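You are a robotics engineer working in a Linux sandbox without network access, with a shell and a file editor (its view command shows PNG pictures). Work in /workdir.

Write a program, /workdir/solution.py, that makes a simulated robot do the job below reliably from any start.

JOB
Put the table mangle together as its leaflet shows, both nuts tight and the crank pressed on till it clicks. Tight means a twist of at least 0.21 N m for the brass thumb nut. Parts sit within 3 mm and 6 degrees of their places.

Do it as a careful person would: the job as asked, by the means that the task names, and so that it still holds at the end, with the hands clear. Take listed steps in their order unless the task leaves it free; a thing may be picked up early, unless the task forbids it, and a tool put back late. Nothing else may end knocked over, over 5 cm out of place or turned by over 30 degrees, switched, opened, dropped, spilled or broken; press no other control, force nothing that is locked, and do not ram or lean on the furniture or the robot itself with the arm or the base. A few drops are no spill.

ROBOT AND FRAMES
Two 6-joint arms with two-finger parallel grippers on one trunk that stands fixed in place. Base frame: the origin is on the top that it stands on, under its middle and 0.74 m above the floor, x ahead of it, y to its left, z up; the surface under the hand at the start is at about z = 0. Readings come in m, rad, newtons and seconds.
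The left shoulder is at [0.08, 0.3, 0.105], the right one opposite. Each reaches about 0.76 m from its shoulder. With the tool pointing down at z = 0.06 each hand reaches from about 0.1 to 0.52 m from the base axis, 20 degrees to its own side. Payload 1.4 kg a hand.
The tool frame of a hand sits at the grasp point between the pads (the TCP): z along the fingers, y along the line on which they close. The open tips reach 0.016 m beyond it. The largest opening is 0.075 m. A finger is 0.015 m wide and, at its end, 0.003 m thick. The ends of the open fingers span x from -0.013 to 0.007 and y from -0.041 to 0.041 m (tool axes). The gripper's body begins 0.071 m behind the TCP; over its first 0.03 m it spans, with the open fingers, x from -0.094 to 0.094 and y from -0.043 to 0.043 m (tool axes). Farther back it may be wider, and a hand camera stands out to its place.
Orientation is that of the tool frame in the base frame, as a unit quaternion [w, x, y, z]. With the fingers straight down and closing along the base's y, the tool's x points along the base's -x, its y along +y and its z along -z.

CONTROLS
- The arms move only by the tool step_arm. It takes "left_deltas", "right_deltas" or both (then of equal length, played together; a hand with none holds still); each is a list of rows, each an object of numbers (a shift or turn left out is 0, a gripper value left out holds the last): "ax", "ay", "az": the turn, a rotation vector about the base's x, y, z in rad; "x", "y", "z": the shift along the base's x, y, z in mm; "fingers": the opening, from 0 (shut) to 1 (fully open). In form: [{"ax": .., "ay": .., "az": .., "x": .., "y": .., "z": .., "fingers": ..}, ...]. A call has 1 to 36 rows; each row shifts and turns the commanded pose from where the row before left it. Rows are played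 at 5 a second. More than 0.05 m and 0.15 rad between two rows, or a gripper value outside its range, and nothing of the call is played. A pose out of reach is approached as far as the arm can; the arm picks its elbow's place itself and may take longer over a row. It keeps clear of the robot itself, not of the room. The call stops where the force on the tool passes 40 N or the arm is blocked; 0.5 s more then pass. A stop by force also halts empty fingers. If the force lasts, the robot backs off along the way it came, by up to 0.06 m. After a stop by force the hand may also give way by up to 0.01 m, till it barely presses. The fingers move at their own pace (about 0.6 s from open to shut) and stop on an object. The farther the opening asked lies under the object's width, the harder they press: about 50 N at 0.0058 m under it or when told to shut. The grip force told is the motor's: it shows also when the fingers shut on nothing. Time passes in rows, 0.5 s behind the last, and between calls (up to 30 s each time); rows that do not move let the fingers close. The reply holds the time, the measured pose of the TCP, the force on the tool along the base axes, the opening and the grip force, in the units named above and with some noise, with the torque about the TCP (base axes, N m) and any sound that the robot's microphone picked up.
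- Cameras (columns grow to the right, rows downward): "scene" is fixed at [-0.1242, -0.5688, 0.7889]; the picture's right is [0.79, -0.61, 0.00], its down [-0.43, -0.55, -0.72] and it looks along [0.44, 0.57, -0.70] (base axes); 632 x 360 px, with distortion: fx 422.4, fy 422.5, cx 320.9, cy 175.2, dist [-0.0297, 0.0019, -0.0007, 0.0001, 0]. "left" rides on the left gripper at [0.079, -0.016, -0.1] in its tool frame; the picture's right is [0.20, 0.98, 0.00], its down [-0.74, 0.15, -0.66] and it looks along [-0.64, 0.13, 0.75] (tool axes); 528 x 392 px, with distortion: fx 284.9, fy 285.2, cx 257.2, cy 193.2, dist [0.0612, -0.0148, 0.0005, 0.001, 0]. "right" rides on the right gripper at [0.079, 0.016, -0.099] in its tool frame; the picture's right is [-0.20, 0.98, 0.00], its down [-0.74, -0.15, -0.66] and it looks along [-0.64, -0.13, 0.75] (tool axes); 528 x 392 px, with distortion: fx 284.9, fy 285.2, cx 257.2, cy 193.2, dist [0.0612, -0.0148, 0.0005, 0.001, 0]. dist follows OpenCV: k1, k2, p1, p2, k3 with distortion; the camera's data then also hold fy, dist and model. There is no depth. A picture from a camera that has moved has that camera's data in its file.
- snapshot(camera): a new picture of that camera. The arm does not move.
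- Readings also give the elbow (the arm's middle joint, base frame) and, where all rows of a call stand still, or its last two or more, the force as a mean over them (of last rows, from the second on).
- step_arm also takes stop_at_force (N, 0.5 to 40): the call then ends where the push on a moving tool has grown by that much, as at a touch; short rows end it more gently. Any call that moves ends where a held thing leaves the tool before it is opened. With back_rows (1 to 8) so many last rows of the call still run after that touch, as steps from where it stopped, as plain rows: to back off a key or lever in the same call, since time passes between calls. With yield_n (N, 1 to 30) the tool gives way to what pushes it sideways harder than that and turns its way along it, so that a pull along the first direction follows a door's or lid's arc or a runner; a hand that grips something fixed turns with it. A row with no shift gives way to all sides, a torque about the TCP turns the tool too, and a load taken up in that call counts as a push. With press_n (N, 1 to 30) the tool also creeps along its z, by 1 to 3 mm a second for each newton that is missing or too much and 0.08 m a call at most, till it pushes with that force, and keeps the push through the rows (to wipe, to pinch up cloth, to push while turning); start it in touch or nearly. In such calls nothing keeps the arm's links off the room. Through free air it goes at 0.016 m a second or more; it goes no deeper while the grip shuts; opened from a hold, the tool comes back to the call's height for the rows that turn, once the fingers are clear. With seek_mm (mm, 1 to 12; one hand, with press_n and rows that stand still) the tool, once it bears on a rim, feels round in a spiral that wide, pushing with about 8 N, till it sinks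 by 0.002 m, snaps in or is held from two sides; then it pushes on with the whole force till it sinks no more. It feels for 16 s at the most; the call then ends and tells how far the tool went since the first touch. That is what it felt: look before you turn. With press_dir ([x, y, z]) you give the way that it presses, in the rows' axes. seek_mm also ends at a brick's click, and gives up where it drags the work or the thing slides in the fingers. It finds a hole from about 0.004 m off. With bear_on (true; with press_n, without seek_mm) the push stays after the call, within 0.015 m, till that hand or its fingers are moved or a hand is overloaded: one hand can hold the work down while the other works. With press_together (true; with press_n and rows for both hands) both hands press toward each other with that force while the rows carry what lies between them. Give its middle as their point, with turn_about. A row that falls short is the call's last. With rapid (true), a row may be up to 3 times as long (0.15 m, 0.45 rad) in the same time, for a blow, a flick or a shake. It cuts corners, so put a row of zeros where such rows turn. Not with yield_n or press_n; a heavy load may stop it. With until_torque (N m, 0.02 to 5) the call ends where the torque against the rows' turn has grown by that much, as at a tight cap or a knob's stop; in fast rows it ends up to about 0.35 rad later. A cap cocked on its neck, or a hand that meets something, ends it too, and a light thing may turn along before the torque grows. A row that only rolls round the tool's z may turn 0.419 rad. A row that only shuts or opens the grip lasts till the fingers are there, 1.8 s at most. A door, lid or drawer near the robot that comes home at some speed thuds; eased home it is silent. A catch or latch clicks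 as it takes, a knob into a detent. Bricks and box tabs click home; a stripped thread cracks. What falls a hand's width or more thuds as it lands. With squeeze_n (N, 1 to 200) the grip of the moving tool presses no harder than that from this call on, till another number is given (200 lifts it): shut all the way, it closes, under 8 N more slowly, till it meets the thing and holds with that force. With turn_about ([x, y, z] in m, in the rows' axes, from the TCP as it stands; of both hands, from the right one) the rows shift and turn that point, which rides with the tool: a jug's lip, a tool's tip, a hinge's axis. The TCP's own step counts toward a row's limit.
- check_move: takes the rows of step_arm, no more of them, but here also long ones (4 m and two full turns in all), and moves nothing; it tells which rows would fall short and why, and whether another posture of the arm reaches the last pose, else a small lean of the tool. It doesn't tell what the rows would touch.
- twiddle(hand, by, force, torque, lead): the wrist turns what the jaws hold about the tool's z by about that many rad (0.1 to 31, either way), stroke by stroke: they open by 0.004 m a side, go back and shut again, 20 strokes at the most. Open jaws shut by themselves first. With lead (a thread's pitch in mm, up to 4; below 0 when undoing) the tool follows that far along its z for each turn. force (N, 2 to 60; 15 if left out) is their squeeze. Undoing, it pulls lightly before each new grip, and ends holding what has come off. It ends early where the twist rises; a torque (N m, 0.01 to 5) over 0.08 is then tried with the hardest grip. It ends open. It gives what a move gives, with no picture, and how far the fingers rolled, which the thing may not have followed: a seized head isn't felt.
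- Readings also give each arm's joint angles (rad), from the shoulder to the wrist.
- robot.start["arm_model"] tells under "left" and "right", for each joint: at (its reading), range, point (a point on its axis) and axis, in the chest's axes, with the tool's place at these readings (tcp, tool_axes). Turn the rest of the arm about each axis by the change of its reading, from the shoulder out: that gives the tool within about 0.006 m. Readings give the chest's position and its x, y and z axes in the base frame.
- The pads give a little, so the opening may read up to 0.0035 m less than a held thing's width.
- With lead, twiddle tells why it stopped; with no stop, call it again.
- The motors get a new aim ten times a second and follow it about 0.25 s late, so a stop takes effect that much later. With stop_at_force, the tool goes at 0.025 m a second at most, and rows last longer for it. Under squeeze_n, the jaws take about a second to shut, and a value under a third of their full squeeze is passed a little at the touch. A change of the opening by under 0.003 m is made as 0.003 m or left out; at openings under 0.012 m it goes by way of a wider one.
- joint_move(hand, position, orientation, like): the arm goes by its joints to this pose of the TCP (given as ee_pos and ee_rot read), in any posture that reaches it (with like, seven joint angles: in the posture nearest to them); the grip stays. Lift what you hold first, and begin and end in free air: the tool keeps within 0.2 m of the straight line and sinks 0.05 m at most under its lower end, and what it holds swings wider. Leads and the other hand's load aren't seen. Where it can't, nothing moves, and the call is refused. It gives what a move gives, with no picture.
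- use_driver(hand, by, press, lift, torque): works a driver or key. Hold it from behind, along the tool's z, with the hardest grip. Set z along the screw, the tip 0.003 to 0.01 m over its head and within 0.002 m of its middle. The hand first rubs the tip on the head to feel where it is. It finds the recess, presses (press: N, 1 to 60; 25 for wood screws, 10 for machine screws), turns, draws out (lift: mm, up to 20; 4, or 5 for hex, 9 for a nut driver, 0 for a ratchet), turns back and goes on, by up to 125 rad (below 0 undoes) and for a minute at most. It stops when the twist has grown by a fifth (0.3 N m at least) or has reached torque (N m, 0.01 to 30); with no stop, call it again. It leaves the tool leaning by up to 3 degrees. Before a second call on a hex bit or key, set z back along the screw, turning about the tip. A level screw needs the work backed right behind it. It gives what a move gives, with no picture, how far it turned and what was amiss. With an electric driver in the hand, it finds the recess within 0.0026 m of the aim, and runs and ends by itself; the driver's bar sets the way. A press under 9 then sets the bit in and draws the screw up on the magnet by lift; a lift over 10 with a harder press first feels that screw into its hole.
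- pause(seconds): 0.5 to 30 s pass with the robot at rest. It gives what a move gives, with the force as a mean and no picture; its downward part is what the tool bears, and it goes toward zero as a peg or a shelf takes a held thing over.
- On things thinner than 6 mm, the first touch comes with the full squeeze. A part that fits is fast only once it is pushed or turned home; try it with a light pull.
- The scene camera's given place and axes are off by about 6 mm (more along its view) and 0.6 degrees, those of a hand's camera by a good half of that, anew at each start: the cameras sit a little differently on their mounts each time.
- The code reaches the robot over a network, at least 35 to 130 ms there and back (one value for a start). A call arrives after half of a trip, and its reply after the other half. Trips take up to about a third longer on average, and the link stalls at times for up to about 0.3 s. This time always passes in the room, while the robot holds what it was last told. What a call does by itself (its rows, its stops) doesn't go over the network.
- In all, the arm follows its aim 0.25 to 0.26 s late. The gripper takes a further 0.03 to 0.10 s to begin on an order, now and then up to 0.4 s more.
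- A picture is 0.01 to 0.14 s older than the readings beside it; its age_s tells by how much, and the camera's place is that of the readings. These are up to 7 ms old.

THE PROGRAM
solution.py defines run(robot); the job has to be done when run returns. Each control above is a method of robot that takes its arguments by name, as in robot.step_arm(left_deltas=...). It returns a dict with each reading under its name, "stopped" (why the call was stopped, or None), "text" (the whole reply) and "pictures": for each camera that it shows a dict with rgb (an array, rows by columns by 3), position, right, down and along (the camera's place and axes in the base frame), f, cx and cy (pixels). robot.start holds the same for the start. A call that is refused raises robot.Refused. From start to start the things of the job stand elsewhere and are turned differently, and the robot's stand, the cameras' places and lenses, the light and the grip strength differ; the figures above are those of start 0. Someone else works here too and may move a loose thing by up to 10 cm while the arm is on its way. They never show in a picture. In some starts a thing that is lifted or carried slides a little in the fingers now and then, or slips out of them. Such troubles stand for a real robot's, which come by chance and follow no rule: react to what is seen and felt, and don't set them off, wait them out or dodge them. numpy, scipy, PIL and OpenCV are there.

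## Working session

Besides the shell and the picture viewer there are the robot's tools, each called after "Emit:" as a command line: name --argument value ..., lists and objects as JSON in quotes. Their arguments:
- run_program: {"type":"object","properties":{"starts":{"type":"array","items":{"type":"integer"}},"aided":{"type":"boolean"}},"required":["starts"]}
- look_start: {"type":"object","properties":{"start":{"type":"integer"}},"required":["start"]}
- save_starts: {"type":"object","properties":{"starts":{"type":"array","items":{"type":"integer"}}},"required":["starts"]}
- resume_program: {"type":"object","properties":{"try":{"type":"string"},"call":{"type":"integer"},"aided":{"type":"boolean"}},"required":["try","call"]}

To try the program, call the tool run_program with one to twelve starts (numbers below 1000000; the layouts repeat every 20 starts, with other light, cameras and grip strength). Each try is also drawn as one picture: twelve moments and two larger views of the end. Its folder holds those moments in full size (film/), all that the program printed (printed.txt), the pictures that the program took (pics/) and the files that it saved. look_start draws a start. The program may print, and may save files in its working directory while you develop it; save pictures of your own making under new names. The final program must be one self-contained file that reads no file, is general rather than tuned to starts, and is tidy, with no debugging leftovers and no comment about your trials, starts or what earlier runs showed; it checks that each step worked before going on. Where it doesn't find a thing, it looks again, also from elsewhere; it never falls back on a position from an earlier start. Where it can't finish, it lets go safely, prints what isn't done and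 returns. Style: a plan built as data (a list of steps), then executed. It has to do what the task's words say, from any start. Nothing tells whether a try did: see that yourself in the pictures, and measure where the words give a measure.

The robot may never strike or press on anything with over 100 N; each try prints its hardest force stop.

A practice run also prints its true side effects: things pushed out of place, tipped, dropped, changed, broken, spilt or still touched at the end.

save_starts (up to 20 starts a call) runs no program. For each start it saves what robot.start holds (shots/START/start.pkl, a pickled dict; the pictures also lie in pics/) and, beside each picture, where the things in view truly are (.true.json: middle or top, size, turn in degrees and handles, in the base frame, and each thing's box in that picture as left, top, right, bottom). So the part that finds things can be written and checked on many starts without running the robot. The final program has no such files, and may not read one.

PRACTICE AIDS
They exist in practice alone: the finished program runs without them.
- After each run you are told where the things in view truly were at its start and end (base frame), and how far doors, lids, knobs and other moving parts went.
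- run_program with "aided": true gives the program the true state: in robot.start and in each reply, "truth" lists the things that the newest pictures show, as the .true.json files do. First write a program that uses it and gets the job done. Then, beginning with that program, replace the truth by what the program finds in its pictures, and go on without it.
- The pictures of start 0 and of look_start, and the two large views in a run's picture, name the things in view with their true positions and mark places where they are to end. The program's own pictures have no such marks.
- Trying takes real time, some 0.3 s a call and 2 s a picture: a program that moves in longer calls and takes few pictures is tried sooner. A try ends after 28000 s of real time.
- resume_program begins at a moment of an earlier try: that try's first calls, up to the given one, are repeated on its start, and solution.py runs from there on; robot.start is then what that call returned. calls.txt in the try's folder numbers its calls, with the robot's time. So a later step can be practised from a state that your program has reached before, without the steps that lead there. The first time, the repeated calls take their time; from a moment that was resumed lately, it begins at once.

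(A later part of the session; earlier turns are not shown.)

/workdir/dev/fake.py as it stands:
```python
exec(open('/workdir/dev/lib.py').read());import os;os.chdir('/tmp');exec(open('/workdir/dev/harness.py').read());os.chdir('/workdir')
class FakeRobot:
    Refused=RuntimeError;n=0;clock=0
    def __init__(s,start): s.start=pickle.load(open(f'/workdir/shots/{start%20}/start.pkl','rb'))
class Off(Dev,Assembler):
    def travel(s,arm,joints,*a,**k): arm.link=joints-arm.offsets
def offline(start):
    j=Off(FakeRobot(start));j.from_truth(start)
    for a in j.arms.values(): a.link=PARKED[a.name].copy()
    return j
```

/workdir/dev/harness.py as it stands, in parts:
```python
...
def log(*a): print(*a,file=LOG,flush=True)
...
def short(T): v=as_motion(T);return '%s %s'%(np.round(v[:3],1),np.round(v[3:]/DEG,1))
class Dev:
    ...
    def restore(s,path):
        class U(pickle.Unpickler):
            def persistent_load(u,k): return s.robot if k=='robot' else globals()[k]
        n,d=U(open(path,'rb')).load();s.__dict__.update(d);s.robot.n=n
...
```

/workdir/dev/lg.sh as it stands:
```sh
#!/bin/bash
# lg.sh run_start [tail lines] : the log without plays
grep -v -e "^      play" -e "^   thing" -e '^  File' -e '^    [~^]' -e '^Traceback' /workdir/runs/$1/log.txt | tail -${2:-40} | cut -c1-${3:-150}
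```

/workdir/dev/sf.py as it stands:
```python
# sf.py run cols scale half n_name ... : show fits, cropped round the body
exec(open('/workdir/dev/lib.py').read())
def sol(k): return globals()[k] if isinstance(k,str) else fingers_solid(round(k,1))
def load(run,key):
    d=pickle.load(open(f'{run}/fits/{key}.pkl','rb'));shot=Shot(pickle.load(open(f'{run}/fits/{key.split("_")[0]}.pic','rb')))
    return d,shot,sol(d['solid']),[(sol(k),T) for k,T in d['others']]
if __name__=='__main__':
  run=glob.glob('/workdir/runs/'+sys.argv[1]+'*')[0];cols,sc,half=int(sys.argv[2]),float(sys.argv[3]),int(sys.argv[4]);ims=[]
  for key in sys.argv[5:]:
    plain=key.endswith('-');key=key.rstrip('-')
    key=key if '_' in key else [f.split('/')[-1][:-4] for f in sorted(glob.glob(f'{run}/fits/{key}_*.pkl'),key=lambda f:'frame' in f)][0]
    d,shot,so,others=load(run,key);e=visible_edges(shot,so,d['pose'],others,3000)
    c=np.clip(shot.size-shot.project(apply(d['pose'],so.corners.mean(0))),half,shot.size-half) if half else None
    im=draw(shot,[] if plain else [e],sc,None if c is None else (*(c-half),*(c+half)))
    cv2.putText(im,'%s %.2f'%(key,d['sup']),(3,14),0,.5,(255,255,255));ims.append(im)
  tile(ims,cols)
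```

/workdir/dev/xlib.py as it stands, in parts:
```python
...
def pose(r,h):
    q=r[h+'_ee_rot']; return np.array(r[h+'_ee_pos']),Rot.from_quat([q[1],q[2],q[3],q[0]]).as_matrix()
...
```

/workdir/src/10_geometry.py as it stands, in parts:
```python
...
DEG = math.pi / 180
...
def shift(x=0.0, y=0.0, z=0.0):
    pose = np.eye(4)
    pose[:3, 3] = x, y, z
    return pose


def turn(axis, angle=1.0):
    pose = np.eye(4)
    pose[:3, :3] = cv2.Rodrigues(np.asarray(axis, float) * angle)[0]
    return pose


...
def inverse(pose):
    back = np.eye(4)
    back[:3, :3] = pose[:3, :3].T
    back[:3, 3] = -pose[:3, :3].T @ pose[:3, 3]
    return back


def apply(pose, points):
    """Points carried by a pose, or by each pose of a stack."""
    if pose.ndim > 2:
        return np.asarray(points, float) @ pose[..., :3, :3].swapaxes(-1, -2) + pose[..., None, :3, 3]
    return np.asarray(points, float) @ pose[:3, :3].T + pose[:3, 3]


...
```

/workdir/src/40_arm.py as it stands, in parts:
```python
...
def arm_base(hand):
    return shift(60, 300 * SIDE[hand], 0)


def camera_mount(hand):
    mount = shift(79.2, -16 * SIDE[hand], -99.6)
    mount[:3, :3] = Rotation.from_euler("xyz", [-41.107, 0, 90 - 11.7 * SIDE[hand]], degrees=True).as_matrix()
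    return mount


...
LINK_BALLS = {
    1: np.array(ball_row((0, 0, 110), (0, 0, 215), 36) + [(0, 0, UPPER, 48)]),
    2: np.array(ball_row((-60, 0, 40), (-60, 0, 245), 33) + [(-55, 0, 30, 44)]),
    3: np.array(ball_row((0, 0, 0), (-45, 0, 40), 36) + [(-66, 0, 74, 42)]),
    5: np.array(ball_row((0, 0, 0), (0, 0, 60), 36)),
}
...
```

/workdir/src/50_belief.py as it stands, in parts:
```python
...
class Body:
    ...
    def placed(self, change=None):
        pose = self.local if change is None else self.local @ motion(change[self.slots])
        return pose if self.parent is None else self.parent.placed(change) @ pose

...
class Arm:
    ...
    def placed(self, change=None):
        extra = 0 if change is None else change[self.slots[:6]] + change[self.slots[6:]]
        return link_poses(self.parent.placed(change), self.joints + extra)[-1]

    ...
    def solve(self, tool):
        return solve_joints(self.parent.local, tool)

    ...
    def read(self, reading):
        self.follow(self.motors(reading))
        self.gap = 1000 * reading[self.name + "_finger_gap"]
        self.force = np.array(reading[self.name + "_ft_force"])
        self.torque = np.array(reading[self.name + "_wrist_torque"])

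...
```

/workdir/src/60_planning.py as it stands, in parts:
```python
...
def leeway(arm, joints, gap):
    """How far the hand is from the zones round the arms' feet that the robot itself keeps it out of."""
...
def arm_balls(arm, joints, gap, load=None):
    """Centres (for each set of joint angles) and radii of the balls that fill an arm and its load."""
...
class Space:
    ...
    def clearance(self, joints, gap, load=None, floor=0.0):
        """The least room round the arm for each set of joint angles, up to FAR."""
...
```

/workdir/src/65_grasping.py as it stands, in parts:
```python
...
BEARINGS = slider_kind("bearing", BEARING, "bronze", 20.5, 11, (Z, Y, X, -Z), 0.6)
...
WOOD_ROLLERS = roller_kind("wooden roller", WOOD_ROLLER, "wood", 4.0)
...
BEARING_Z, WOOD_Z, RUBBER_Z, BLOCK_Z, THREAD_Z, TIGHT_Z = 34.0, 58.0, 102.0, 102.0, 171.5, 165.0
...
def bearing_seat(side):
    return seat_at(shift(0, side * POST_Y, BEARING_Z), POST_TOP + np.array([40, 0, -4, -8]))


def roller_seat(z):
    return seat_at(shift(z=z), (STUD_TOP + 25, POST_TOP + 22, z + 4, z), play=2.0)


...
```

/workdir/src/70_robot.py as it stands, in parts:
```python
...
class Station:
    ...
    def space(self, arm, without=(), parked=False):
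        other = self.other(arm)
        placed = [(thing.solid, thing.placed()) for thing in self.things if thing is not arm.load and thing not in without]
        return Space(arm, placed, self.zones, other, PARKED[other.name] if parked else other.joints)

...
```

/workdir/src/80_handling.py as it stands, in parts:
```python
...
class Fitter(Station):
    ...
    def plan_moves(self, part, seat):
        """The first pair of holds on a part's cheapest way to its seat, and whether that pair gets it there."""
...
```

```bash
cd /workdir; awk '/CHECKPOINT pR/,0' runs/019_start2/log.txt | grep -v -e "^      play" -e "frame sup" -e "^   thing" -e "^   arm" | cut -c1-160 | tail -62
```

```text
CHECKPOINT pR call 254 t 390
  PLAN 1.0 R [] w8 pick 15/0.59 seat 15/0.41
    #259 r crank sup 0.49 n 279 fit [-1.   1.4  0.9] [ 0.  -0.1 -0.1] d 151
    #261 r crank sup 0.54 n 283 fit [ 0.  -0.5  1.6] [ 0.4 -0.3  0.2] d 145
    #263 r crank sup 0.53 n 259 fit [-1.1  0.   0.9] [ 0.8 -0.1 -0. ] d 132
    #265 r crank sup 0.49 n 231 fit [-0.4  0.1  0.3] [ 1.   0.5 -0.2] d 118
    #271 r crank sup 0.52 n 140 fit [ 1.5 -0.4 -0.1] [-0.1  1.1 -0.3] d 116
CHECKPOINT crankheld call 271 t 416
    #273 r crank sup 0.49 n 144 fit [-0.4 -0.3  0.4] [0.1 0.4 0. ] d 117
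    #275 r crank sup 0.45 n 144 fit [ 0.3 -0.1 -0.2] [ 0.2 -0.1 -0.1] d 116
    #279 r crank sup 0.50 n 161 fit [-0.4 -0.1  0.5] [ 0.5 -0.   0.2] d 116
    #280 l crank sup 0.41 n 257 fit [ 0.5 -0.3 -0.5] [-1.  -0.2 -0.4] d 269
    #282 r crank sup 0.47 n 149 fit [ 0.2 -0.1 -0.2] [ 0.3 -0.   0. ] d 116
    #283 l crank sup 0.39 n 239 fit [0.5 0.9 0.1] [-0.6 -0.3 -0.4] d 265
  #284 t432 above right off [-0.4 -1.2  0.2] [-0.   0.3 -0. ] F [-1.2 -1.1 -2.2] gap 8.4 W 0.86
  #285 t434 work right off [-1.2 -3.6  0.8] [-0.6  0.3 -0.2] F [-1.3 -2.5 -0.9] gap 8.4 W 0.86
  #286 t438 work right off [ 0.1 -1.   1.9] [-0.3 -0.2  0.1] F [ 1.9  0.6 -0.6] gap 8.4 W 0.86
  #287 t439 work right off [ 0.4 -0.8  0.8] [-0.1  0.  -0.2] F [ 2.  -0.6 -0.1] gap 8.4 W 0.86
  REL crank crank [   0.4 -150.7  102.8] [-0.1  0.  -0.2]
CHECKPOINT crankon call 287 t 439
  #288 t440 held F1 right off [0.4 1.1 0.9] [ 0.3  0.  -0.1] F [ 1.  -1.   0.1] gap 8.4 W 0.86
  #289 t442 held F2 right off [0.3 1.6 1.1] [ 0.3 -0.1  0.2] F [ 0.4 -1.3 -1.6] gap 8.4 W 0.86
  #290 t443 held F3 right off [0.2 2.  1. ] [ 0.4 -0.1  0.1] F [-3.6 -4.  -2.8] gap 8.4 W 0.86
  #291 t444 held F4 right off [0.3 2.3 0.8] [0.5 0.  0.1] F [-0.6 -3.7  0.1] gap 8.4 W 0.86
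  #292 t445 held F6 right off [0.4 3.1 0.9] [ 0.6 -0.2  0. ] F [-1.8 -4.5 -1.4] gap 8.4 W 0.86
  #293 t447 held off right off [ 0.6 -0.   1. ] [ 0.  -0.3 -0. ] F [4.8 2.3 2. ] gap 8.4 W 0.86
    #294 r crank sup 0.52 n 144 fit [ 0.2 -0.2 -0.3] [0.1 0.2 0.2] d 116
    #295 l crank sup 0.35 n 209 fit [ 0.6  1.5 -0.2] [-0.7 -0.4  0.2] d 246
  REL pushed crank [  -0.1 -145.5  102. ] [ 0.1 -0.2  0.1]
CHECKPOINT crankin call 296 t 448
    #299 r crank sup 0.05 n 227 fit [-1.   0.8  0.1] [  0.  -27.3  -0.4] d 157
    #300 l crank sup 0.11 n 243 fit [ 0.3 -0.3  0.1] [-0.3  0.4  0.3] d 246
  REL free crank [   0.6 -145.3  102.5] [ 0.1 -0.5  0.1]
CHECKPOINT crankfree call 300 t 451
poke 0.16740918284207526 [ 429.  -176.   103.3] [ -74.1 -109.5  -97.4]
CHECKPOINT poke call 308 t 465
  #309 t466 poke F3 right off [ 3.2 -9.4  0.1] [-0.3  0.  -1.6] F [ -1.4 -11.6   1.4] gap 0.0 W 0.00
  #310 t468 poke F6 right off [ 3.  -8.6  0.4] [ 0.1  0.  -1.6] F [ -2.4 -13.9   1.6] gap 0.0 W 0.00
  #311 t469 poke F9 right off [ 3.2 -8.   0.9] [-0.1 -0.2 -1.3] F [ -0.7 -17.8  -0.2] gap 0.0 W 0.00
  #312 t470 poke F12 right off [ 3.  -7.2  1.3] [ 0.1 -0.2 -1.3] F [ -0.3 -18.5   0.6] gap 0.0 W 0.00
  #313 t471 poke F15 right off [ 3.4 -6.7  1.8] [-0.1 -0.4 -1. ] F [ -2.6 -18.9   1. ] gap 0.0 W 0.00
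  #314 t472 poke F18 right off [ 3.3 -5.7  3.2] [ 0.3 -0.6 -0.6] F [ -2.3 -19.8   1.1] gap 0.0 W 0.00
  #315 t474 poke F21 right off [ 2.8 -4.7  4. ] [ 0.3 -0.6 -0.5] F [ -1.9 -21.5   1.5] gap 0.0 W 0.00
  #316 t475 poke F24 right off [ 2.1 -3.5  4.5] [ 0.3 -0.8 -0.2] F [  0.2 -27.1   1.4] gap 0.0 W 0.00
  #317 t476 poke F27 right off [ 1.7 -2.6  4.7] [ 0.3 -0.8 -0.1] F [  1.9 -31.4  -1.1] gap 0.0 W 0.00
  #318 t477 poke F30 right off [ 1.5 -1.8  5.1] [ 0.2 -1.2  0.2] F [ -1.8 -29.   -0.4] gap 0.0 W 0.00
  #319 t478 poke F33 right off [ 0.6 -0.5  5.9] [ 0.6 -0.7  0.4] F [  1.1 -33.5   0.6] gap 0.0 W 0.00
   #320 t480 SAYS ['heard: snap']
  #320 t480 poke off right off [0.3 0.1 3.3] [ 0.1 -1.   0.5] F [-1.7 -2.   3.1] gap 0.0 W 0.00
    #322 r crank sup 0.45 n 173 fit [-1.1  2.1 -0.4] [-0.8 51.3 -1.7] d 171
    #323 l crank sup 0.06 n 222 fit [0.7 0.9 0.1] [0.2 0.2 1.2] d 244
  REL end crank [   0.  -142.9  102. ] [-0.3 50.8 -1. ]
```

```bash
cd /workdir && for s in 8 7; do echo == $s; dev/lg.sh 019_start$s 60 170 | grep -v -e "^    [a-z ]" -e "frame sup" -e "^   arm" | tail -9; done; echo == 5;  awk '/STEP wood/,0' runs/019_start5/log.txt | grep -v -e "^      play" -e "frame sup" | cut -c1-150 | head -36
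```

```text
== 8
CHECKPOINT bR call 73 t 127
STEP bL
  PLAN 1.3 RL [(120, -90, 0)] w15 pick 0/0.39 seat 22/0.37
    #77 r bearing sup 0.73 n 169 fit [ 1.2  0.8 -2.1] [ 0.9 -0.1 -1.1] d 190
    #79 r bearing sup 0.63 n 168 fit [-0.   0.2 -0. ] [-0.5 -0.1 -0.2] d 174
    #81 r bearing sup 0.61 n 168 fit [-0.1  0.   0. ] [-0.2  0.3  0.1] d 158
   #86 t149 SAYS ['stopped in row 9 (right hand): the held thing left the tool; the commanded pose is now the measured one']
<run_path>.Dropped: stopped in row 9 (right hand): the held thing left the tool; the commanded pose is now the measured one

== 7
CHECKPOINT cal call 42 t 91
STEP bR
  PLAN 1.4 RL [(200, -30, 0)] w15 pick 8/0.27 seat 30/0.26
   #43 t98 SAYS ["right hand out of reach, approached as far as the arm can: row 29 (row 29: the arm would meet the robot's body; short by 0.005 m and 0.035 rad)"]
   #44 t99 SAYS ["right hand out of reach, approached as far as the arm can: row 1 (row 1: the arm would meet the robot's body; short by 0.003 m and 0.035 rad)"]
   #45 t100 SAYS ["right hand out of reach, approached as far as the arm can: row 1 (row 1: the arm would meet the robot's body; short by 0.004 m and 0.035 rad)"]
    #46 r bearing sup 0.00 n 169 fit [-0. -0. -0.] [ 0.  -0.   0.1] d 188
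<run_path>.Trouble: the bearing is not where it was

== 5
STEP wood
  PLAN 0.7 L [] w44 pick 15/0.67 seat 33/0.61
    #137 l wooden roller sup 0.74 n 215 fit [-2.7 -0.2 -0.1] [0.4 0.1 0.6] d 215
    #139 l wooden roller sup 0.87 n 130 fit [1.5 2.9 2.2] [ 0.3 -0.1 -0.2] d 163
    #141 l wooden roller sup 0.66 n 135 fit [0.3 1.4 1.6] [ 0.1 -0.   0. ] d 150
    #143 l wooden roller sup 0.83 n 140 fit [-0.1  0.9  0.7] [-0.2  0.  -0.2] d 136
    #150 l wooden roller sup 0.84 n 122 fit [-0.1 -1.2  0.9] [ 0.2 -0.   0.2] d 135
    #152 l wooden roller sup 0.70 n 122 fit [-0.1 -0.7  0.5] [-0. -0. -0.] d 136
    #154 l wooden roller sup 0.51 n 120 fit [-0.   0.   0.3] [ 0.1 -0.   0. ] d 136
    #157 l wooden roller sup 0.54 n 120 fit [-0.  -0.1  0.3] [ 0.1 -0.   0. ] d 136
    #158 r wooden roller sup 0.62 n 173 fit [-1.4  0.1  2.6] [ 0.2  0.  -0.3] d 339
    #160 l wooden roller sup 0.56 n 120 fit [ 0.   0.1 -0.1] [-0.   0.   0.1] d 136
    #161 r wooden roller sup 0.67 n 168 fit [-1.9  0.5  2.4] [ 0.1  0.  -0.2] d 342
  #163 t268 above left off [-0.4  0.1 -1.1] [-0.   0.   0.1] F [-1.4  1.1 -6.1] gap 43.6 W 4.31
  #164 t270 work left off [ 0.3 -0.1  1.4] [-0.  -0.   0.1] F [-0.1 -0.3 -3.1] gap 43.6 W 4.31
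  #165 t272 work left off [-0.2  0.5  1. ] [-0.  -0.   0.2] F [ 1.5 -2.3 -1.8] gap 43.6 W 4.31
  #166 t273 work left off [-0.3  0.4  1.5] [0.1 0.1 0.1] F [ 4.  -1.6 -1.9] gap 43.6 W 4.31
  #167 t275 work left off [-0.1  0.5  2.1] [ 0.1 -0.1  0. ] F [-0.2 -0.4 -3.2] gap 43.6 W 4.31
  #168 t277 work left off [-0.   0.5 13.6] [ 0.1 -0.1  0. ] F [-0.4 -0.1 -3.7] gap 43.6 W 4.31
  #169 t281 work left off [-0.5  2.1 12.2] [-0.2 -0.5 -0.1] F [ 1.2 -1.3 -3.9] gap 43.6 W 4.31
    #171 l wooden roller sup 0.65 n 120 fit [-0.   0.3 -0.2] [-0.1  0.   0. ] d 136
    #172 r wooden roller sup 0.55 n 187 fit [-1.9  0.2  2.8] [ 0.2  0.  -0.2] d 330
    #174 l wooden roller sup 0.62 n 120 fit [-0.   0.8 -0.8] [-0.3  0.   0.1] d 136
    #175 r wooden roller sup 0.67 n 178 fit [-1.8 -0.1  2.3] [ 0.1  0.  -0.2] d 334
  #179 t289 above left off [-1.5  3.2  6.8] [ 0.  -0.   0.1] F [ 3.7 -2.8 -2.3] gap 43.6 W 4.44
  #180 t291 work left off [-1.7  2.1  5.5] [ 0.  -0.  -0.1] F [ 0.5 -0.4 -3. ] gap 43.6 W 4.44
  #181 t295 work left off [-2.2  2.   4.3] [ 0.4  0.3 -0.4] F [ 0.9 -0.5 -4.8] gap 43.6 W 4.44
    #183 l wooden roller sup 0.62 n 120 fit [-0.   0.8 -1.1] [-0.5  0.   0.1] d 136
    #184 r wooden roller sup 0.62 n 185 fit [-1.7 -0.7  3.1] [ 0.3  0.  -0.4] d 335
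    #186 l wooden roller sup 0.63 n 120 fit [ 0.1 -0.   0.2] [ 0.3 -0.   0.1] d 136
    #187 r wooden roller sup 0.66 n 169 fit [-1.4 -0.7  2.7] [ 0.1  0.  -0.2] d 338
  #191 t301 above left off [0.5 1.  2. ] [ 0.1  0.  -0.1] F [ 1.3 -0.8 -4.3] gap 43.6 W 4.54
  #192 t303 work left off [0.3 0.6 4.9] [ 0.1 -0.3 -0.1] F [ 0.8 -0.6 -1.9] gap 43.6 W 4.54
  #193 t306 work left off [-0.9  0.6  2. ] [ 0.3  0.1 -0.2] F [ 4.8 -4.4 -1.6] gap 43.6 W 4.54
  #194 t308 work left off [-0.6  0.6  1.4] [ 0.1  0.  -0.1] F [ 2.9 -2.3 -2.2] gap 43.6 W 4.54
  #195 t310 work left off [0.  0.1 4. ] [-0.1 -0.2  0. ] F [-0.9 -0.3 -3.3] gap 43.6 W 4.54
```

```bash
cd /workdir && export OMP_NUM_THREADS=1; ls runs/019_start2/film; python3 dev/sf.py 019_start2 2 1 0 295 299 322 323; python3 - <<'EOF'
exec(open('/workdir/dev/lib.py').read())
print(turn(np.array([-74.1,-109.5,-97.4])*DEG)[:3,:3].T)
EOF
grep -n "snap" runs/019_start2/calls.txt | head -3; sed -n '318,321p' runs/019_start2/calls.txt | cut -c1-200
```

```text
00_0s.png
01_28s.png
02_47s.png
03_79s.png
04_104s.png
05_132s.png
06_173s.png
07_215s.png
08_265s.png
09_333s.png
10_398s.png
11_482s.png
[[-0.56  0.43  0.71]
 [ 0.75 -0.09  0.65]
 [ 0.34  0.9  -0.27]]
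6:6 8.8 s snapshot
8:8 10.1 s snapshot
10:10 11.4 s snapshot
318 476.1 s step_arm
319 477.3 s step_arm
320 478.5 s step_arm
321 479.9 s step_arm
```

View /workdir/v/a.png

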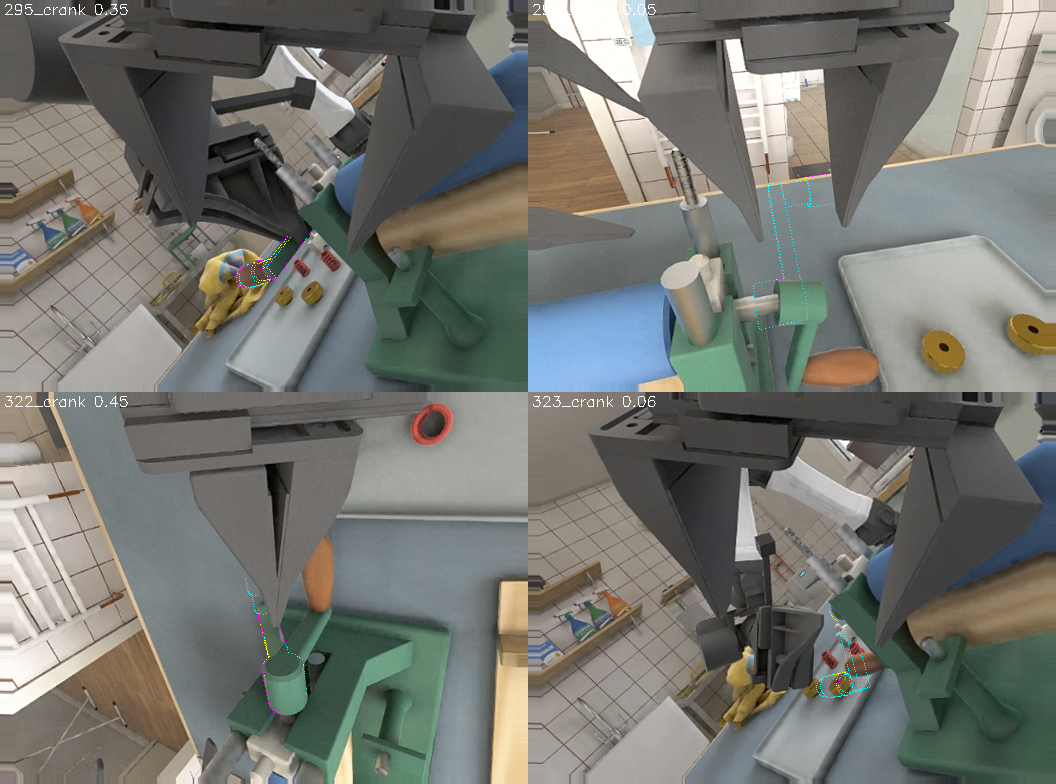

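```bash
cd /workdir && export OMP_NUM_THREADS=1; python3 dev/sf.py 019_start2 3 2 100 282 294 294- 283- 295- 299-
```

```text
(no output)
```

View /workdir/v/a.png

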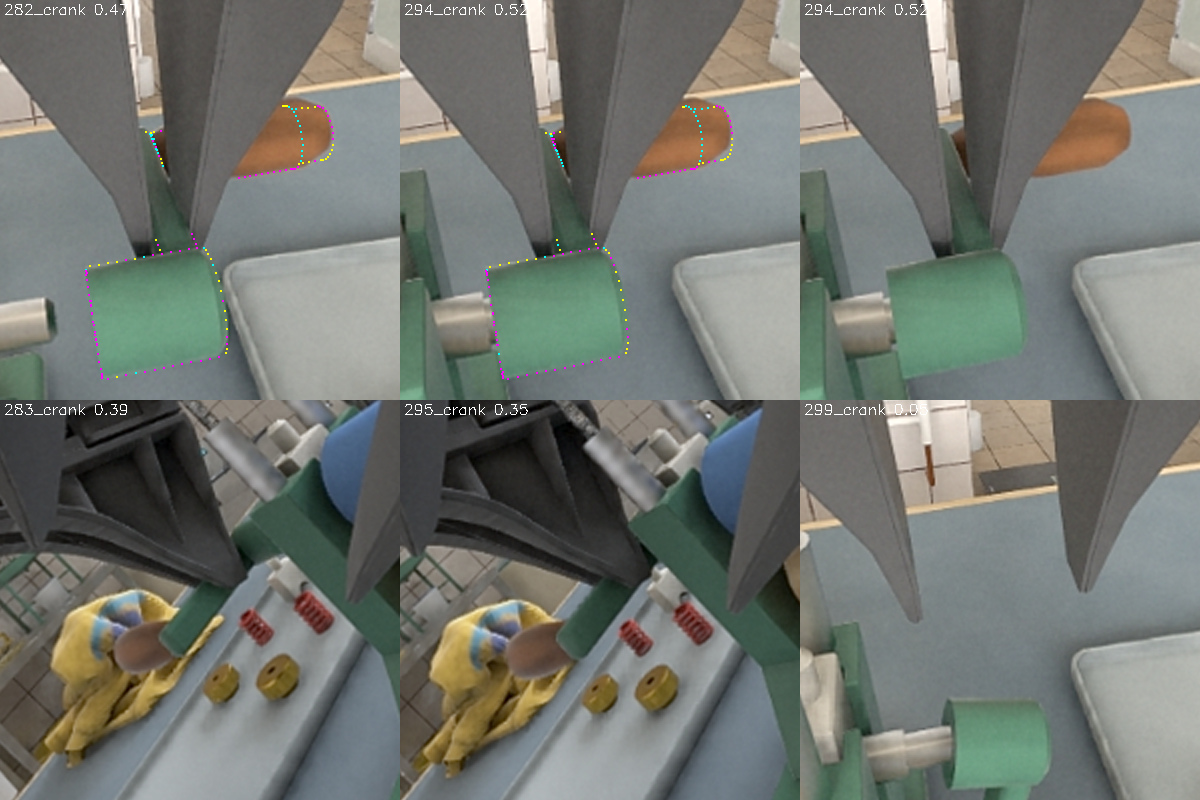

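```bash
cd /workdir && export OMP_NUM_THREADS=1
awk '/STEP wood/,0' runs/019_start5/log.txt | grep -e " work " -e above | awk '{printf "%s %s %s %s %s %s %s | ",$1,$3,$6,$7,$8,$9,$10} /above/{print ""}' | cut -c1-330 | head -12; grep "frame sup" runs/019_start5/log.txt | sed -n '26,50p' | cut -c1-100; python3 dev/sf.py 019_start5 2 1.2 0 171_frame 172_frame 171_roller 172_roller
```

```text
#163 above [-0.4 0.1 -1.1] [-0. 0. | 
#164 work [ 0.3 -0.1 1.4] [-0. | #165 work [-0.2 0.5 1. ] [-0. | #166 work [-0.3 0.4 1.5] [0.1 0.1 | #167 work [-0.1 0.5 2.1] [ 0.1 | #168 work [-0. 0.5 13.6] [ 0.1 | #169 work [-0.5 2.1 12.2] [-0.2 -0.5 | #179 above [-1.5 3.2 6.8] [ 0. | 
#180 work [-1.7 2.1 5.5] [ 0. | #181 work [-2.2 2. 4.3] [ 0.4 | #191 above [0.5 1. 2. ] [ | 
#192 work [0.3 0.6 4.9] [ 0.1 | #193 work [-0.9 0.6 2. ] [ | #194 work [-0.6 0.6 1.4] [ 0.1 | #195 work [0. 0.1 4. ] [-0.1 | #196 work [0.1 0.8 3. ] [-0. | #206 above [0.7 0.6 1.3] [-0.1 0.1 | 
#207 work [0.4 0.3 2.6] [ 0. | #208 work [-0.6 0.3 2.3] [-0.1 0.1 | #209 work [-0.4 -0.1 2.9] [-0.2 -0. | #210 work [-0.5 0.4 5.5] [-0.2 -0.3 | #211 work [-0.4 2. 4.5] [-0.1 -0.7 | #221 above [0.3 1.4 1.9] [-0.1 -0.2 | 
#222 work [-0.3 1. -0.1] [ 0.1 | #223 work [-1.7 0.8 0.8] [ 0. | #224 work [ 0.8 -0.2 3.4] [-0.1 | #225 work [1.2 1.4 2.2] [ 0.1 | #226 work [0.5 0.8 3.3] [-0.2 -0.8 | #227 work [1. 1.6 5.7] [-0.5 -1.4 | #237 above [1. 0.5 1.4] [-0.1 -0.4 | 
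#238 work [-1.1 1.3 -0.8] [ 0.1 | #239 work [-2.1 0.9 -2.2] [-0. 0.2 | #240 work [-1.9 1.9 0.8] [ 0.1 | #241 work [-2.1 2. 1.1] [-0. -0.2 | #242 work [-2.4 2.2 9. ] [-0. | #243 work [-2.1 2.4 12.2] [-0.8 -1.3 | #253 above [-1. 1.2 1.7] [ 0.1 | 
#254 work [0.3 0.8 4.8] [-0. -0.6 | #255 work [-0.7 1.9 5.4] [ 0.1 | #265 above [0.2 0.1 1.7] [-0.2 -0.1 | 
#266 work [-0.7 0.6 0.2] [-0. 0.1 | #267 work [-1.5 1.1 0.1] [0.1 0.1 | #268 work [-2.2 1.6 0.2] [-0. 0. | #269 work [-3. 2. 2.7] [-0.2 -0.2 | #270 work [-3.1 2.3 10.7] [-0.2 -0.3 | #271 work [-3. 3.5 14.1] [-0.6 -1.2 | #281 above [-1.5 1. 5. ] [-0.1 | 
#282 work [-2.4 2.3 4.3] [0.1 0. | #283 work [-2. 2.6 5.2] [ 0.2 | #293 above [-0.7 0.7 0.7] [-0.1 0.1 | 
#294 work [-0.9 0.7 1.8] [0. 0. | #295 work [-2.1 1.5 0.2] [ 0.2 | #296 work [ 0.4 -0.1 5.2] [-0.6 | #297 work [0.3 1.9 5.6] [-0.4 -1.2 | 
    #124 r frame sup 0.65 n 532 fit [-0.1 -0.1 -0.1] [0. 0. 0.] d 244
    #128 l frame sup 0.47 n 352 fit [-0.6  0.1  0.1] [0.1 0.  0. ] d 254
    #129 r frame sup 0.66 n 469 fit [-0.1  0.  -0. ] [ 0. -0.  0.] d 244
    #132 l frame sup 0.47 n 347 fit [-0.1  0.6 -0.3] [0.  0.  0.1] d 293
    #133 r frame sup 0.64 n 534 fit [-0.  -0.2 -0. ] [0. 0. 0.] d 244
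    #137 l frame sup 0.30 n 77 fit [ 1.  -0.9  0.7] [-0.1 -0.1 -0. ] d 350
    #139 l frame sup 0.58 n 135 fit [-1.3 -1.8 -1. ] [-0.1  0.1 -0.2] d 284
    #141 l frame sup 0.71 n 88 fit [-0.2  0.2 -0.7] [ 0. -0.  0.] d 276
    #143 l frame sup 0.74 n 65 fit [-0.1 -0.1 -0.2] [ 0. -0. -0.] d 266
    #150 l frame sup 0.58 n 139 fit [-0.8 -0.5 -0.5] [-0.1  0.1  0. ] d 285
    #152 l frame sup 0.63 n 371 fit [3.2 1.3 0.5] [ 0.  -0.5  0.2] d 298
    #154 l frame sup 0.61 n 212 fit [ 2.2  0.5 -0. ] [ 0.  -0.3  0.1] d 251
    #157 l frame sup 0.57 n 213 fit [ 0.5 -0.4 -0.1] [-0.  -0.1 -0.1] d 251
    #158 r frame sup 0.56 n 871 fit [0.5 0.8 1.5] [ 0.2  0.1 -0.2] d 428
    #160 l frame sup 0.64 n 210 fit [-0.2 -0.4  0.2] [-0.1 -0.2 -0.2] d 246
    #161 r frame sup 0.56 n 878 fit [ 0.2 -0.1  0.2] [-0.   0.1 -0.2] d 427
    #171 l frame sup 0.65 n 222 fit [ 1.3 -0.6  0.4] [-0.1 -0.4 -0.1] d 265
    #172 r frame sup 0.56 n 919 fit [ 0.1 -0.1 -0.1] [-0.   0.1 -0.1] d 428
    #174 l frame sup 0.64 n 211 fit [ 0.8 -0.2 -0.2] [-0.  -0.3 -0.1] d 258
    #175 r frame sup 0.56 n 901 fit [ 0.2 -0.1 -0.3] [ 0.   0.1 -0.1] d 428
    #183 l frame sup 0.64 n 211 fit [1.3 0.2 0.1] [-0.  -0.3 -0. ] d 258
    #184 r frame sup 0.55 n 908 fit [ 0.3 -0.1 -0.2] [ 0.   0.1 -0.1] d 428
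    #186 l frame sup 0.60 n 208 fit [ 1.1  0.2 -0.2] [-0.  -0.1  0. ] d 250
    #187 r frame sup 0.56 n 877 fit [ 0.2 -0.  -0.1] [ 0.   0.1 -0.1] d 428
    #198 l frame sup 0.62 n 210 fit [ 1.3 -0.2  0.3] [-0.1 -0.3 -0.1] d 254
```

View /workdir/v/a.png

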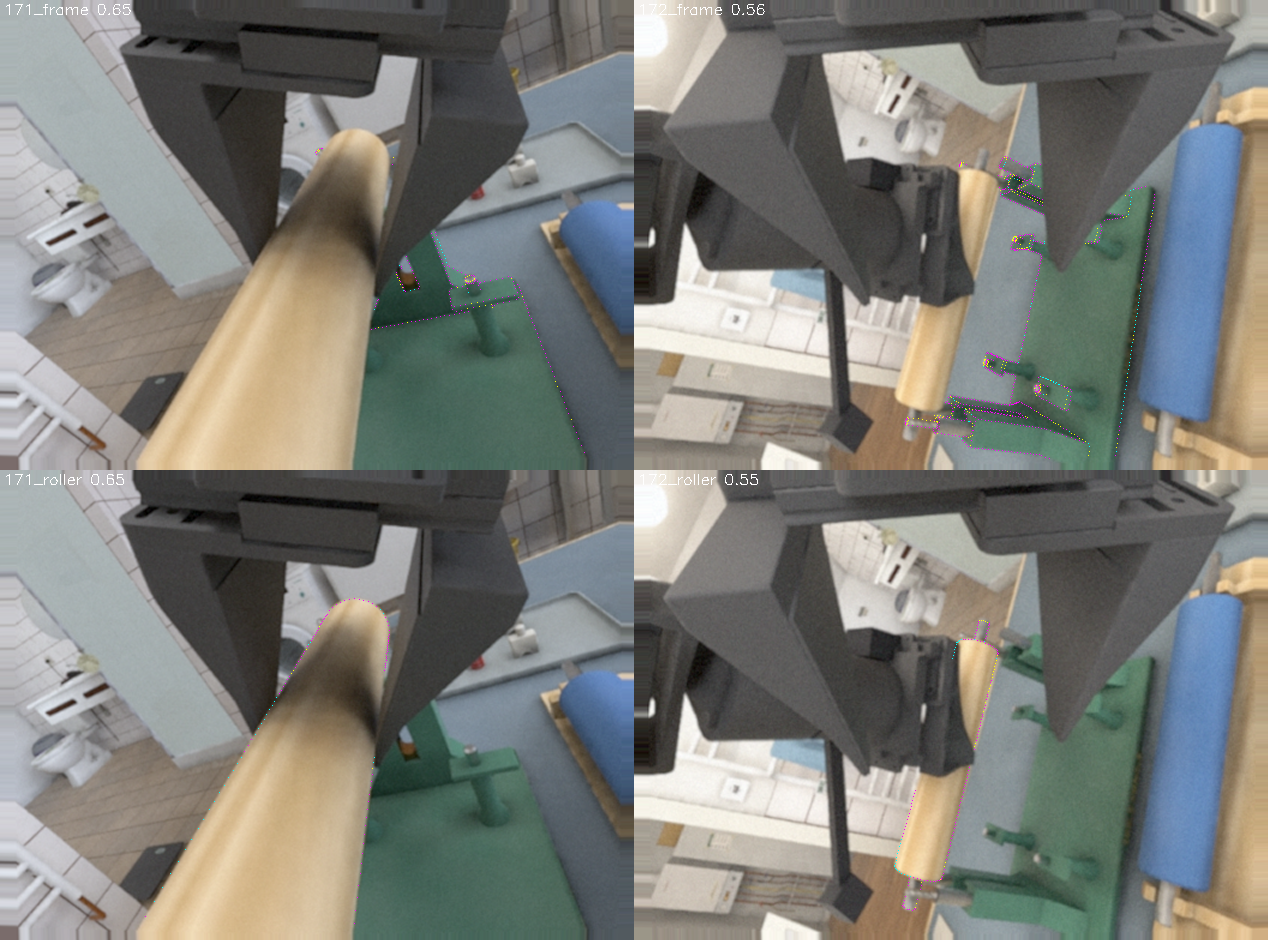

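```bash
cd /workdir && export OMP_NUM_THREADS=1; awk '/STEP bL/,/STEP wood/' runs/019_start5/log.txt | grep -v -e "^      play" -e "frame sup" | cut -c1-150 | tail -16; python3 dev/sf.py 019_start5 4 2 70 128- 129- 132- 133-
```

```text
    #114 l bearing sup 0.63 n 105 fit [-1.2 -0.2 -0.7] [0.  0.2 0.9] d 145
    #116 l bearing sup 0.55 n 72 fit [-0.6  0.2 -0.6] [ 1.5 -0.6  0.3] d 145
    #120 l bearing sup 0.53 n 73 fit [-0.4  0.1 -0.5] [ 1.5 -0.6  0.1] d 146
    #121 r bearing sup 0.71 n 60 fit [  1.1 -10.9  -0.8] [1.5 0.7 0.4] d 271
    #123 l bearing sup 0.47 n 73 fit [-0.7  0.  -0.6] [ 0.3 -0.1  0.3] d 144
    #124 r bearing sup 0.63 n 109 fit [-0.2  6.6  1.8] [ 0.6 -0.   1.2] d 273
  #125 t217 above left off [0.2 0.5 1. ] [ 0.1 -0.   0.3] F [ 3.6 -1.2  1.9] gap 14.8 W 0.71
  #126 t219 work left off [-0.2  0.2 -0.9] [0.1 0.3 0. ] F [ 1.6 -0.1  0. ] gap 14.8 W 0.71
  #127 t220 work left off [-0.2  0.1 -0.6] [0.1 0.4 0. ] F [ 3.  -0.5  1.8] gap 14.8 W 0.71
    #128 l bearing sup 0.51 n 29 fit [-0.4 -0.1 -0.3] [-0.4 -0.  -0.4] d 144
    #129 r bearing sup 0.67 n 33 fit [-0.  -8.2 -1.8] [ 1.1  0.5 -0.2] d 276
  REL in bearing [  0.4 123.6 114.9] [  -0.5    0.1 -180. ]
    #133 r bearing sup 0.84 n 22 fit [-0.1  0.1  0.7] [ 0.4 -0.5 -0.2] d 311
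  REL bL bearing [  0.1 124.   34.7] [  0.5   0.3 179.9]
CHECKPOINT bL call 133 t 223
STEP wood
```

View /workdir/runs/019_start5/film.png

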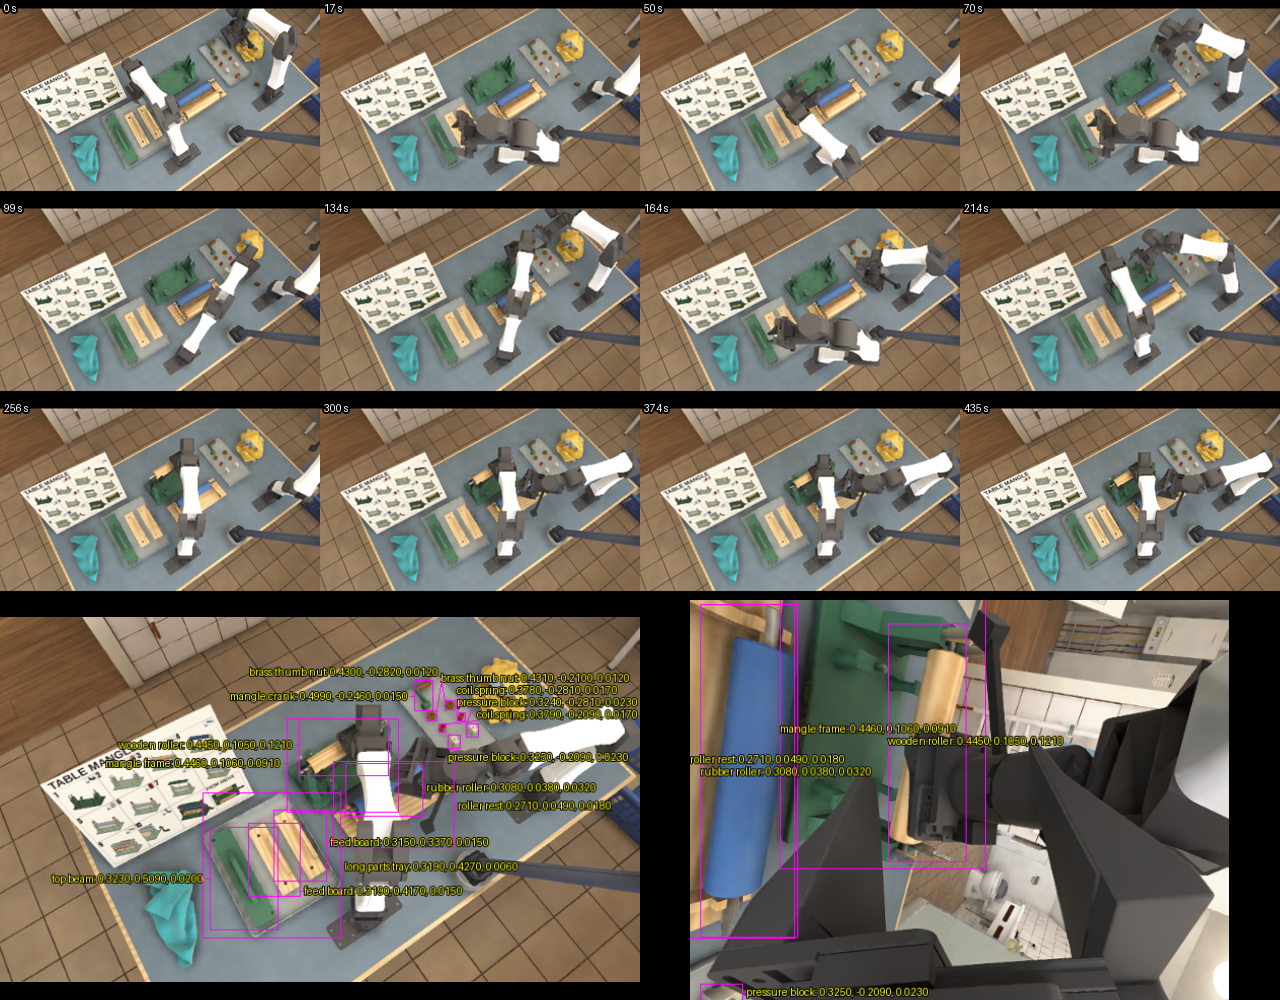

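```bash
cd /workdir && export OMP_NUM_THREADS=1; cat > /tmp/t.py <<'EOF'
exec(open('/workdir/dev/fake.py').read())
j=offline(5);j.restore('/workdir/runs/019_start5/ck_bL.pkl')
part=[t for t in j.things if getattr(t,'kind',None) is WOOD_ROLLERS][0];seat=roller_seat(WOOD_Z)
pick,h,fin=j.plan_moves(part,seat);arm=h.arm;sp=j.space(arm,(part,),True);F=inverse(j.frame.placed())
for d in range(0,150,12):
    T=shift(z=d)@h.pose@h.grasp.tool;q=arm.solve(T);print(58+d,sp.clearance(q,50),apply(F@T,camera_mount(arm.name)[:3,3]))
print(short(F@h.pose@h.grasp.tool))
j=offline(7);j.restore('/workdir/runs/019_start7/ck_cal.pkl')
part=[t for t in j.things if getattr(t,'kind',None) is BEARINGS][0]
pick,h,fin=j.plan_moves(part,bearing_seat(-1));arm=pick.arm;print(pick.joints,leeway(arm,pick.joints,75),leeway(arm,pick.joints,29),j.space(arm,(part,),True).clearance(pick.joints,75))
EOF
python3 /tmp/t.py
```

```text
58 [11.2] [-55.57 104.35 122.26]
70 [14.08] [-55.57 104.35 134.26]
82 [14.09] [-55.57 104.35 146.26]
94 [15.09] [-55.58 104.35 158.26]
106 [17.64] [-55.58 104.35 170.26]
118 [18.02] [-55.58 104.35 182.26]
130 [21.51] [-55.58 104.35 194.26]
142 [27.91] [-55.58 104.35 206.26]
154 [36.2] [-55.58 104.35 218.26]
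166 [40.] [-55.58 104.35 230.26]
178 [40.] [-55.58 104.35 242.26]
190 [40.] [-55.58 104.35 254.26]
202 [40.] [-55.58 104.35 266.26]
[-3.9  2.1 64.7] [108.2 100.8  14.2]
[[ 1.06 -0.36  2.55  1.04  0.09 -0.8 ]
 [ 1.06 -0.42  2.42  1.23  0.09 -0.8 ]] [-13.87  -5.89] [7.22 7.73] [-13.87  -5.89]
```

```bash
cd /workdir && grep -c SAYS runs/019_start5/log.txt; grep -e "play #16[5-9] " -e "play #170 " -e "play #24[1-3] " runs/019_start5/log.txt | cut -c1-260 | sed 's/push.*F/F/'; export OMP_NUM_THREADS=1; cat > /tmp/t.py <<'EOF'
exec(open('/workdir/dev/lib.py').read())
L=[l.split() for l in open('/workdir/runs/019_start5/stiff.txt')]
P=[l for l in open('/workdir/runs/019_start5/log.txt') if l.startswith('      play')]
for p,l in zip(P,L):
    n=int(p.split()[1][1:])
    if 164<=n<=170: v=np.array(l[1:],float);print(n,l[0],'aim-motor',(v[:6]-v[6:12])/DEG,'q',v[6:12],'F',v[12:15],'T',v[15:])
EOF
python3 /tmp/t.py
```

```text
0
      play #165 l 7 off [-0.2  0.5  1. ] dq [ 0.01 -0.11 -0.08  0.16 -0.11 -0.17] F [ 1.5 -2.3 -1.8] W 4.31
      play #166 l 7 off [-0.3  0.4  1.5] dq [ 0.01 -0.05 -0.33  0.48 -0.04 -0.03] F [ 4.  -1.6 -1.9] W 4.31
      play #167 l 7 off [-0.1  0.5  2.1] dq [ 0.01 -0.12 -0.32  0.46 -0.12  0.05] F [-0.2 -0.4 -3.2] W 4.31
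      play #168 l 7 off [-0.   0.5 13.6] dq [ 0.   -0.58 -2.44  3.02 -0.13  0.07] F [-0.4 -0.1 -3.7] W 4.31
      play #169 l 16 off [-0.5  2.1 12.2] dq [ 0.23 -1.2  -1.21  1.9   0.09  0.31] F [ 1.2 -1.3 -3.9] W 4.31
      play #170 l 7 off [-3.4  3.5 12.5] dq [ 0.11 -1.14 -1.4   2.22 -0.02  0.24] F [-2.2  0.6 -5.7] W 4.34
      play #241 l 7 off [-2.1  2.   1.1] dq [ 0.   -0.76  0.7  -0.14 -0.16 -0.09] F [-0.6  0.7 -3.3] W 4.53
      play #242 l 7 off [-2.4  2.2  9. ] dq [ 0.   -1.19 -0.62  1.6  -0.15 -0.06] F [ 1.  -0.9 -3.6] W 4.53
      play #243 l 16 off [-2.1  2.4 12.2] dq [ 0.11 -2.2   0.36  0.36  0.03  0.2 ] F [ 5.2 -4.9 -1.5] W 4.53
164 left aim-motor [ 0.05 -1.29 -0.52 -3.43 -1.    0.69] q [-0.61  0.12  1.71  0.66 -0.1   1.02] F [-0.1 -0.3 -3.1] T [ 0.02  0.04 -0.01]
165 left aim-motor [ 0.04 -1.09 -0.85 -3.29 -0.9   0.78] q [-0.61  0.12  1.76  0.61 -0.1   1.01] F [ 1.5 -2.3 -1.8] T [ 0.03  0.04 -0.01]
166 left aim-motor [ 0.09 -1.18 -0.54 -3.66 -0.66  0.99] q [-0.61  0.12  1.79  0.57 -0.1   1.02] F [ 4.  -1.6 -1.9] T [ 0.01  0.04 -0.06]
167 left aim-motor [ 0.07 -1.1  -0.58 -3.59 -0.57  0.83] q [-0.61  0.13  1.83  0.53 -0.1   1.02] F [-0.2 -0.4 -3.2] T [ 0.   -0.02  0.01]
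168 left aim-motor [ 0.06 -0.63  1.52 -6.11 -0.55  0.81] q [-0.61  0.13  1.83  0.53 -0.1   1.02] F [-0.4 -0.1 -3.7] T [0.01 0.   0.03]
169 left aim-motor [-0.29 -0.44  0.29 -5.   -1.15  0.58] q [-0.61  0.12  1.86  0.51 -0.1   1.02] F [ 1.2 -1.3 -3.9] T [-0.01  0.05  0.06]
170 left aim-motor [-0.2  -0.06 -0.08 -4.94 -1.02  0.32] q [-0.61  0.1   1.62  0.77 -0.1   1.02] F [-2.2  0.6 -5.7] T [-0.04 -0.04 -0.05]
```

```bash
cd /workdir && export OMP_NUM_THREADS=1; cat > /tmp/t.py <<'EOF'
exec(open('/workdir/dev/lib.py').read())
import types
def balls(hand,q,gap):
    a=types.SimpleNamespace(name=hand,parent=types.SimpleNamespace(local=arm_base(hand)));return arm_balls(a,q,gap)
names=sum([[k]*len(v) for k,v in LINK_BALLS.items()],[])
for run,ns in (('019_start5',(164,166,167,168,169,242,243,270,271)),('016_start0',(133,142,169))):
  L=[l.split() for l in open(f'/workdir/runs/{run}/stiff.txt')]
  P=[l for l in open(f'/workdir/runs/{run}/log.txt') if l.startswith('      play')];q={}
  for p,l in zip(P,L):
    n=int(p.split()[1][1:]);q[l[0]]=np.array(l[7:13],float)
    if n in ns and len(q)==2:
        (a,ra),(b,rb)=balls('left',q['left'],44),balls('right',q['right'],75);d=cdist(a,b)-ra[:,None]-rb;i,k=np.unravel_index(d.argmin(),d.shape)
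        print(n,d.min().round(1),names[i] if i<len(names) else ('hand',ra[i]),names[k] if k<len(names) else ('hand',rb[k]),a[i],b[k])
EOF
python3 /tmp/t.py
```

```text
164 22.7 5 ('hand', np.float64(8.0)) [345.36  99.28 303.68] [281.99  79.46 297.71]
166 21.1 5 ('hand', np.float64(3.2)) [344.67  99.25 280.77] [285.18 106.17 273.9 ]
167 16.2 3 ('hand', np.float64(8.0)) [307.94 125.24 328.44] [275.27  87.12 295.16]
168 16.2 3 ('hand', np.float64(8.0)) [307.94 125.24 328.34] [275.27  87.12 295.16]
169 16.4 3 ('hand', np.float64(8.0)) [306.39 128.7  326.02] [275.27  87.12 295.16]
242 16.0 3 ('hand', np.float64(8.0)) [305.98 130.61 322.78] [268.55  94.78 292.62]
243 16.0 5 ('hand', np.float64(2.3)) [341.6  107.79 266.17] [287.91 115.65 265.89]
270 16.5 3 ('hand', np.float64(8.0)) [305.1  131.03 324.34] [268.55  94.78 292.62]
271 15.2 5 ('hand', np.float64(2.3)) [340.65 107.28 268.36] [287.91 115.65 265.89]
```

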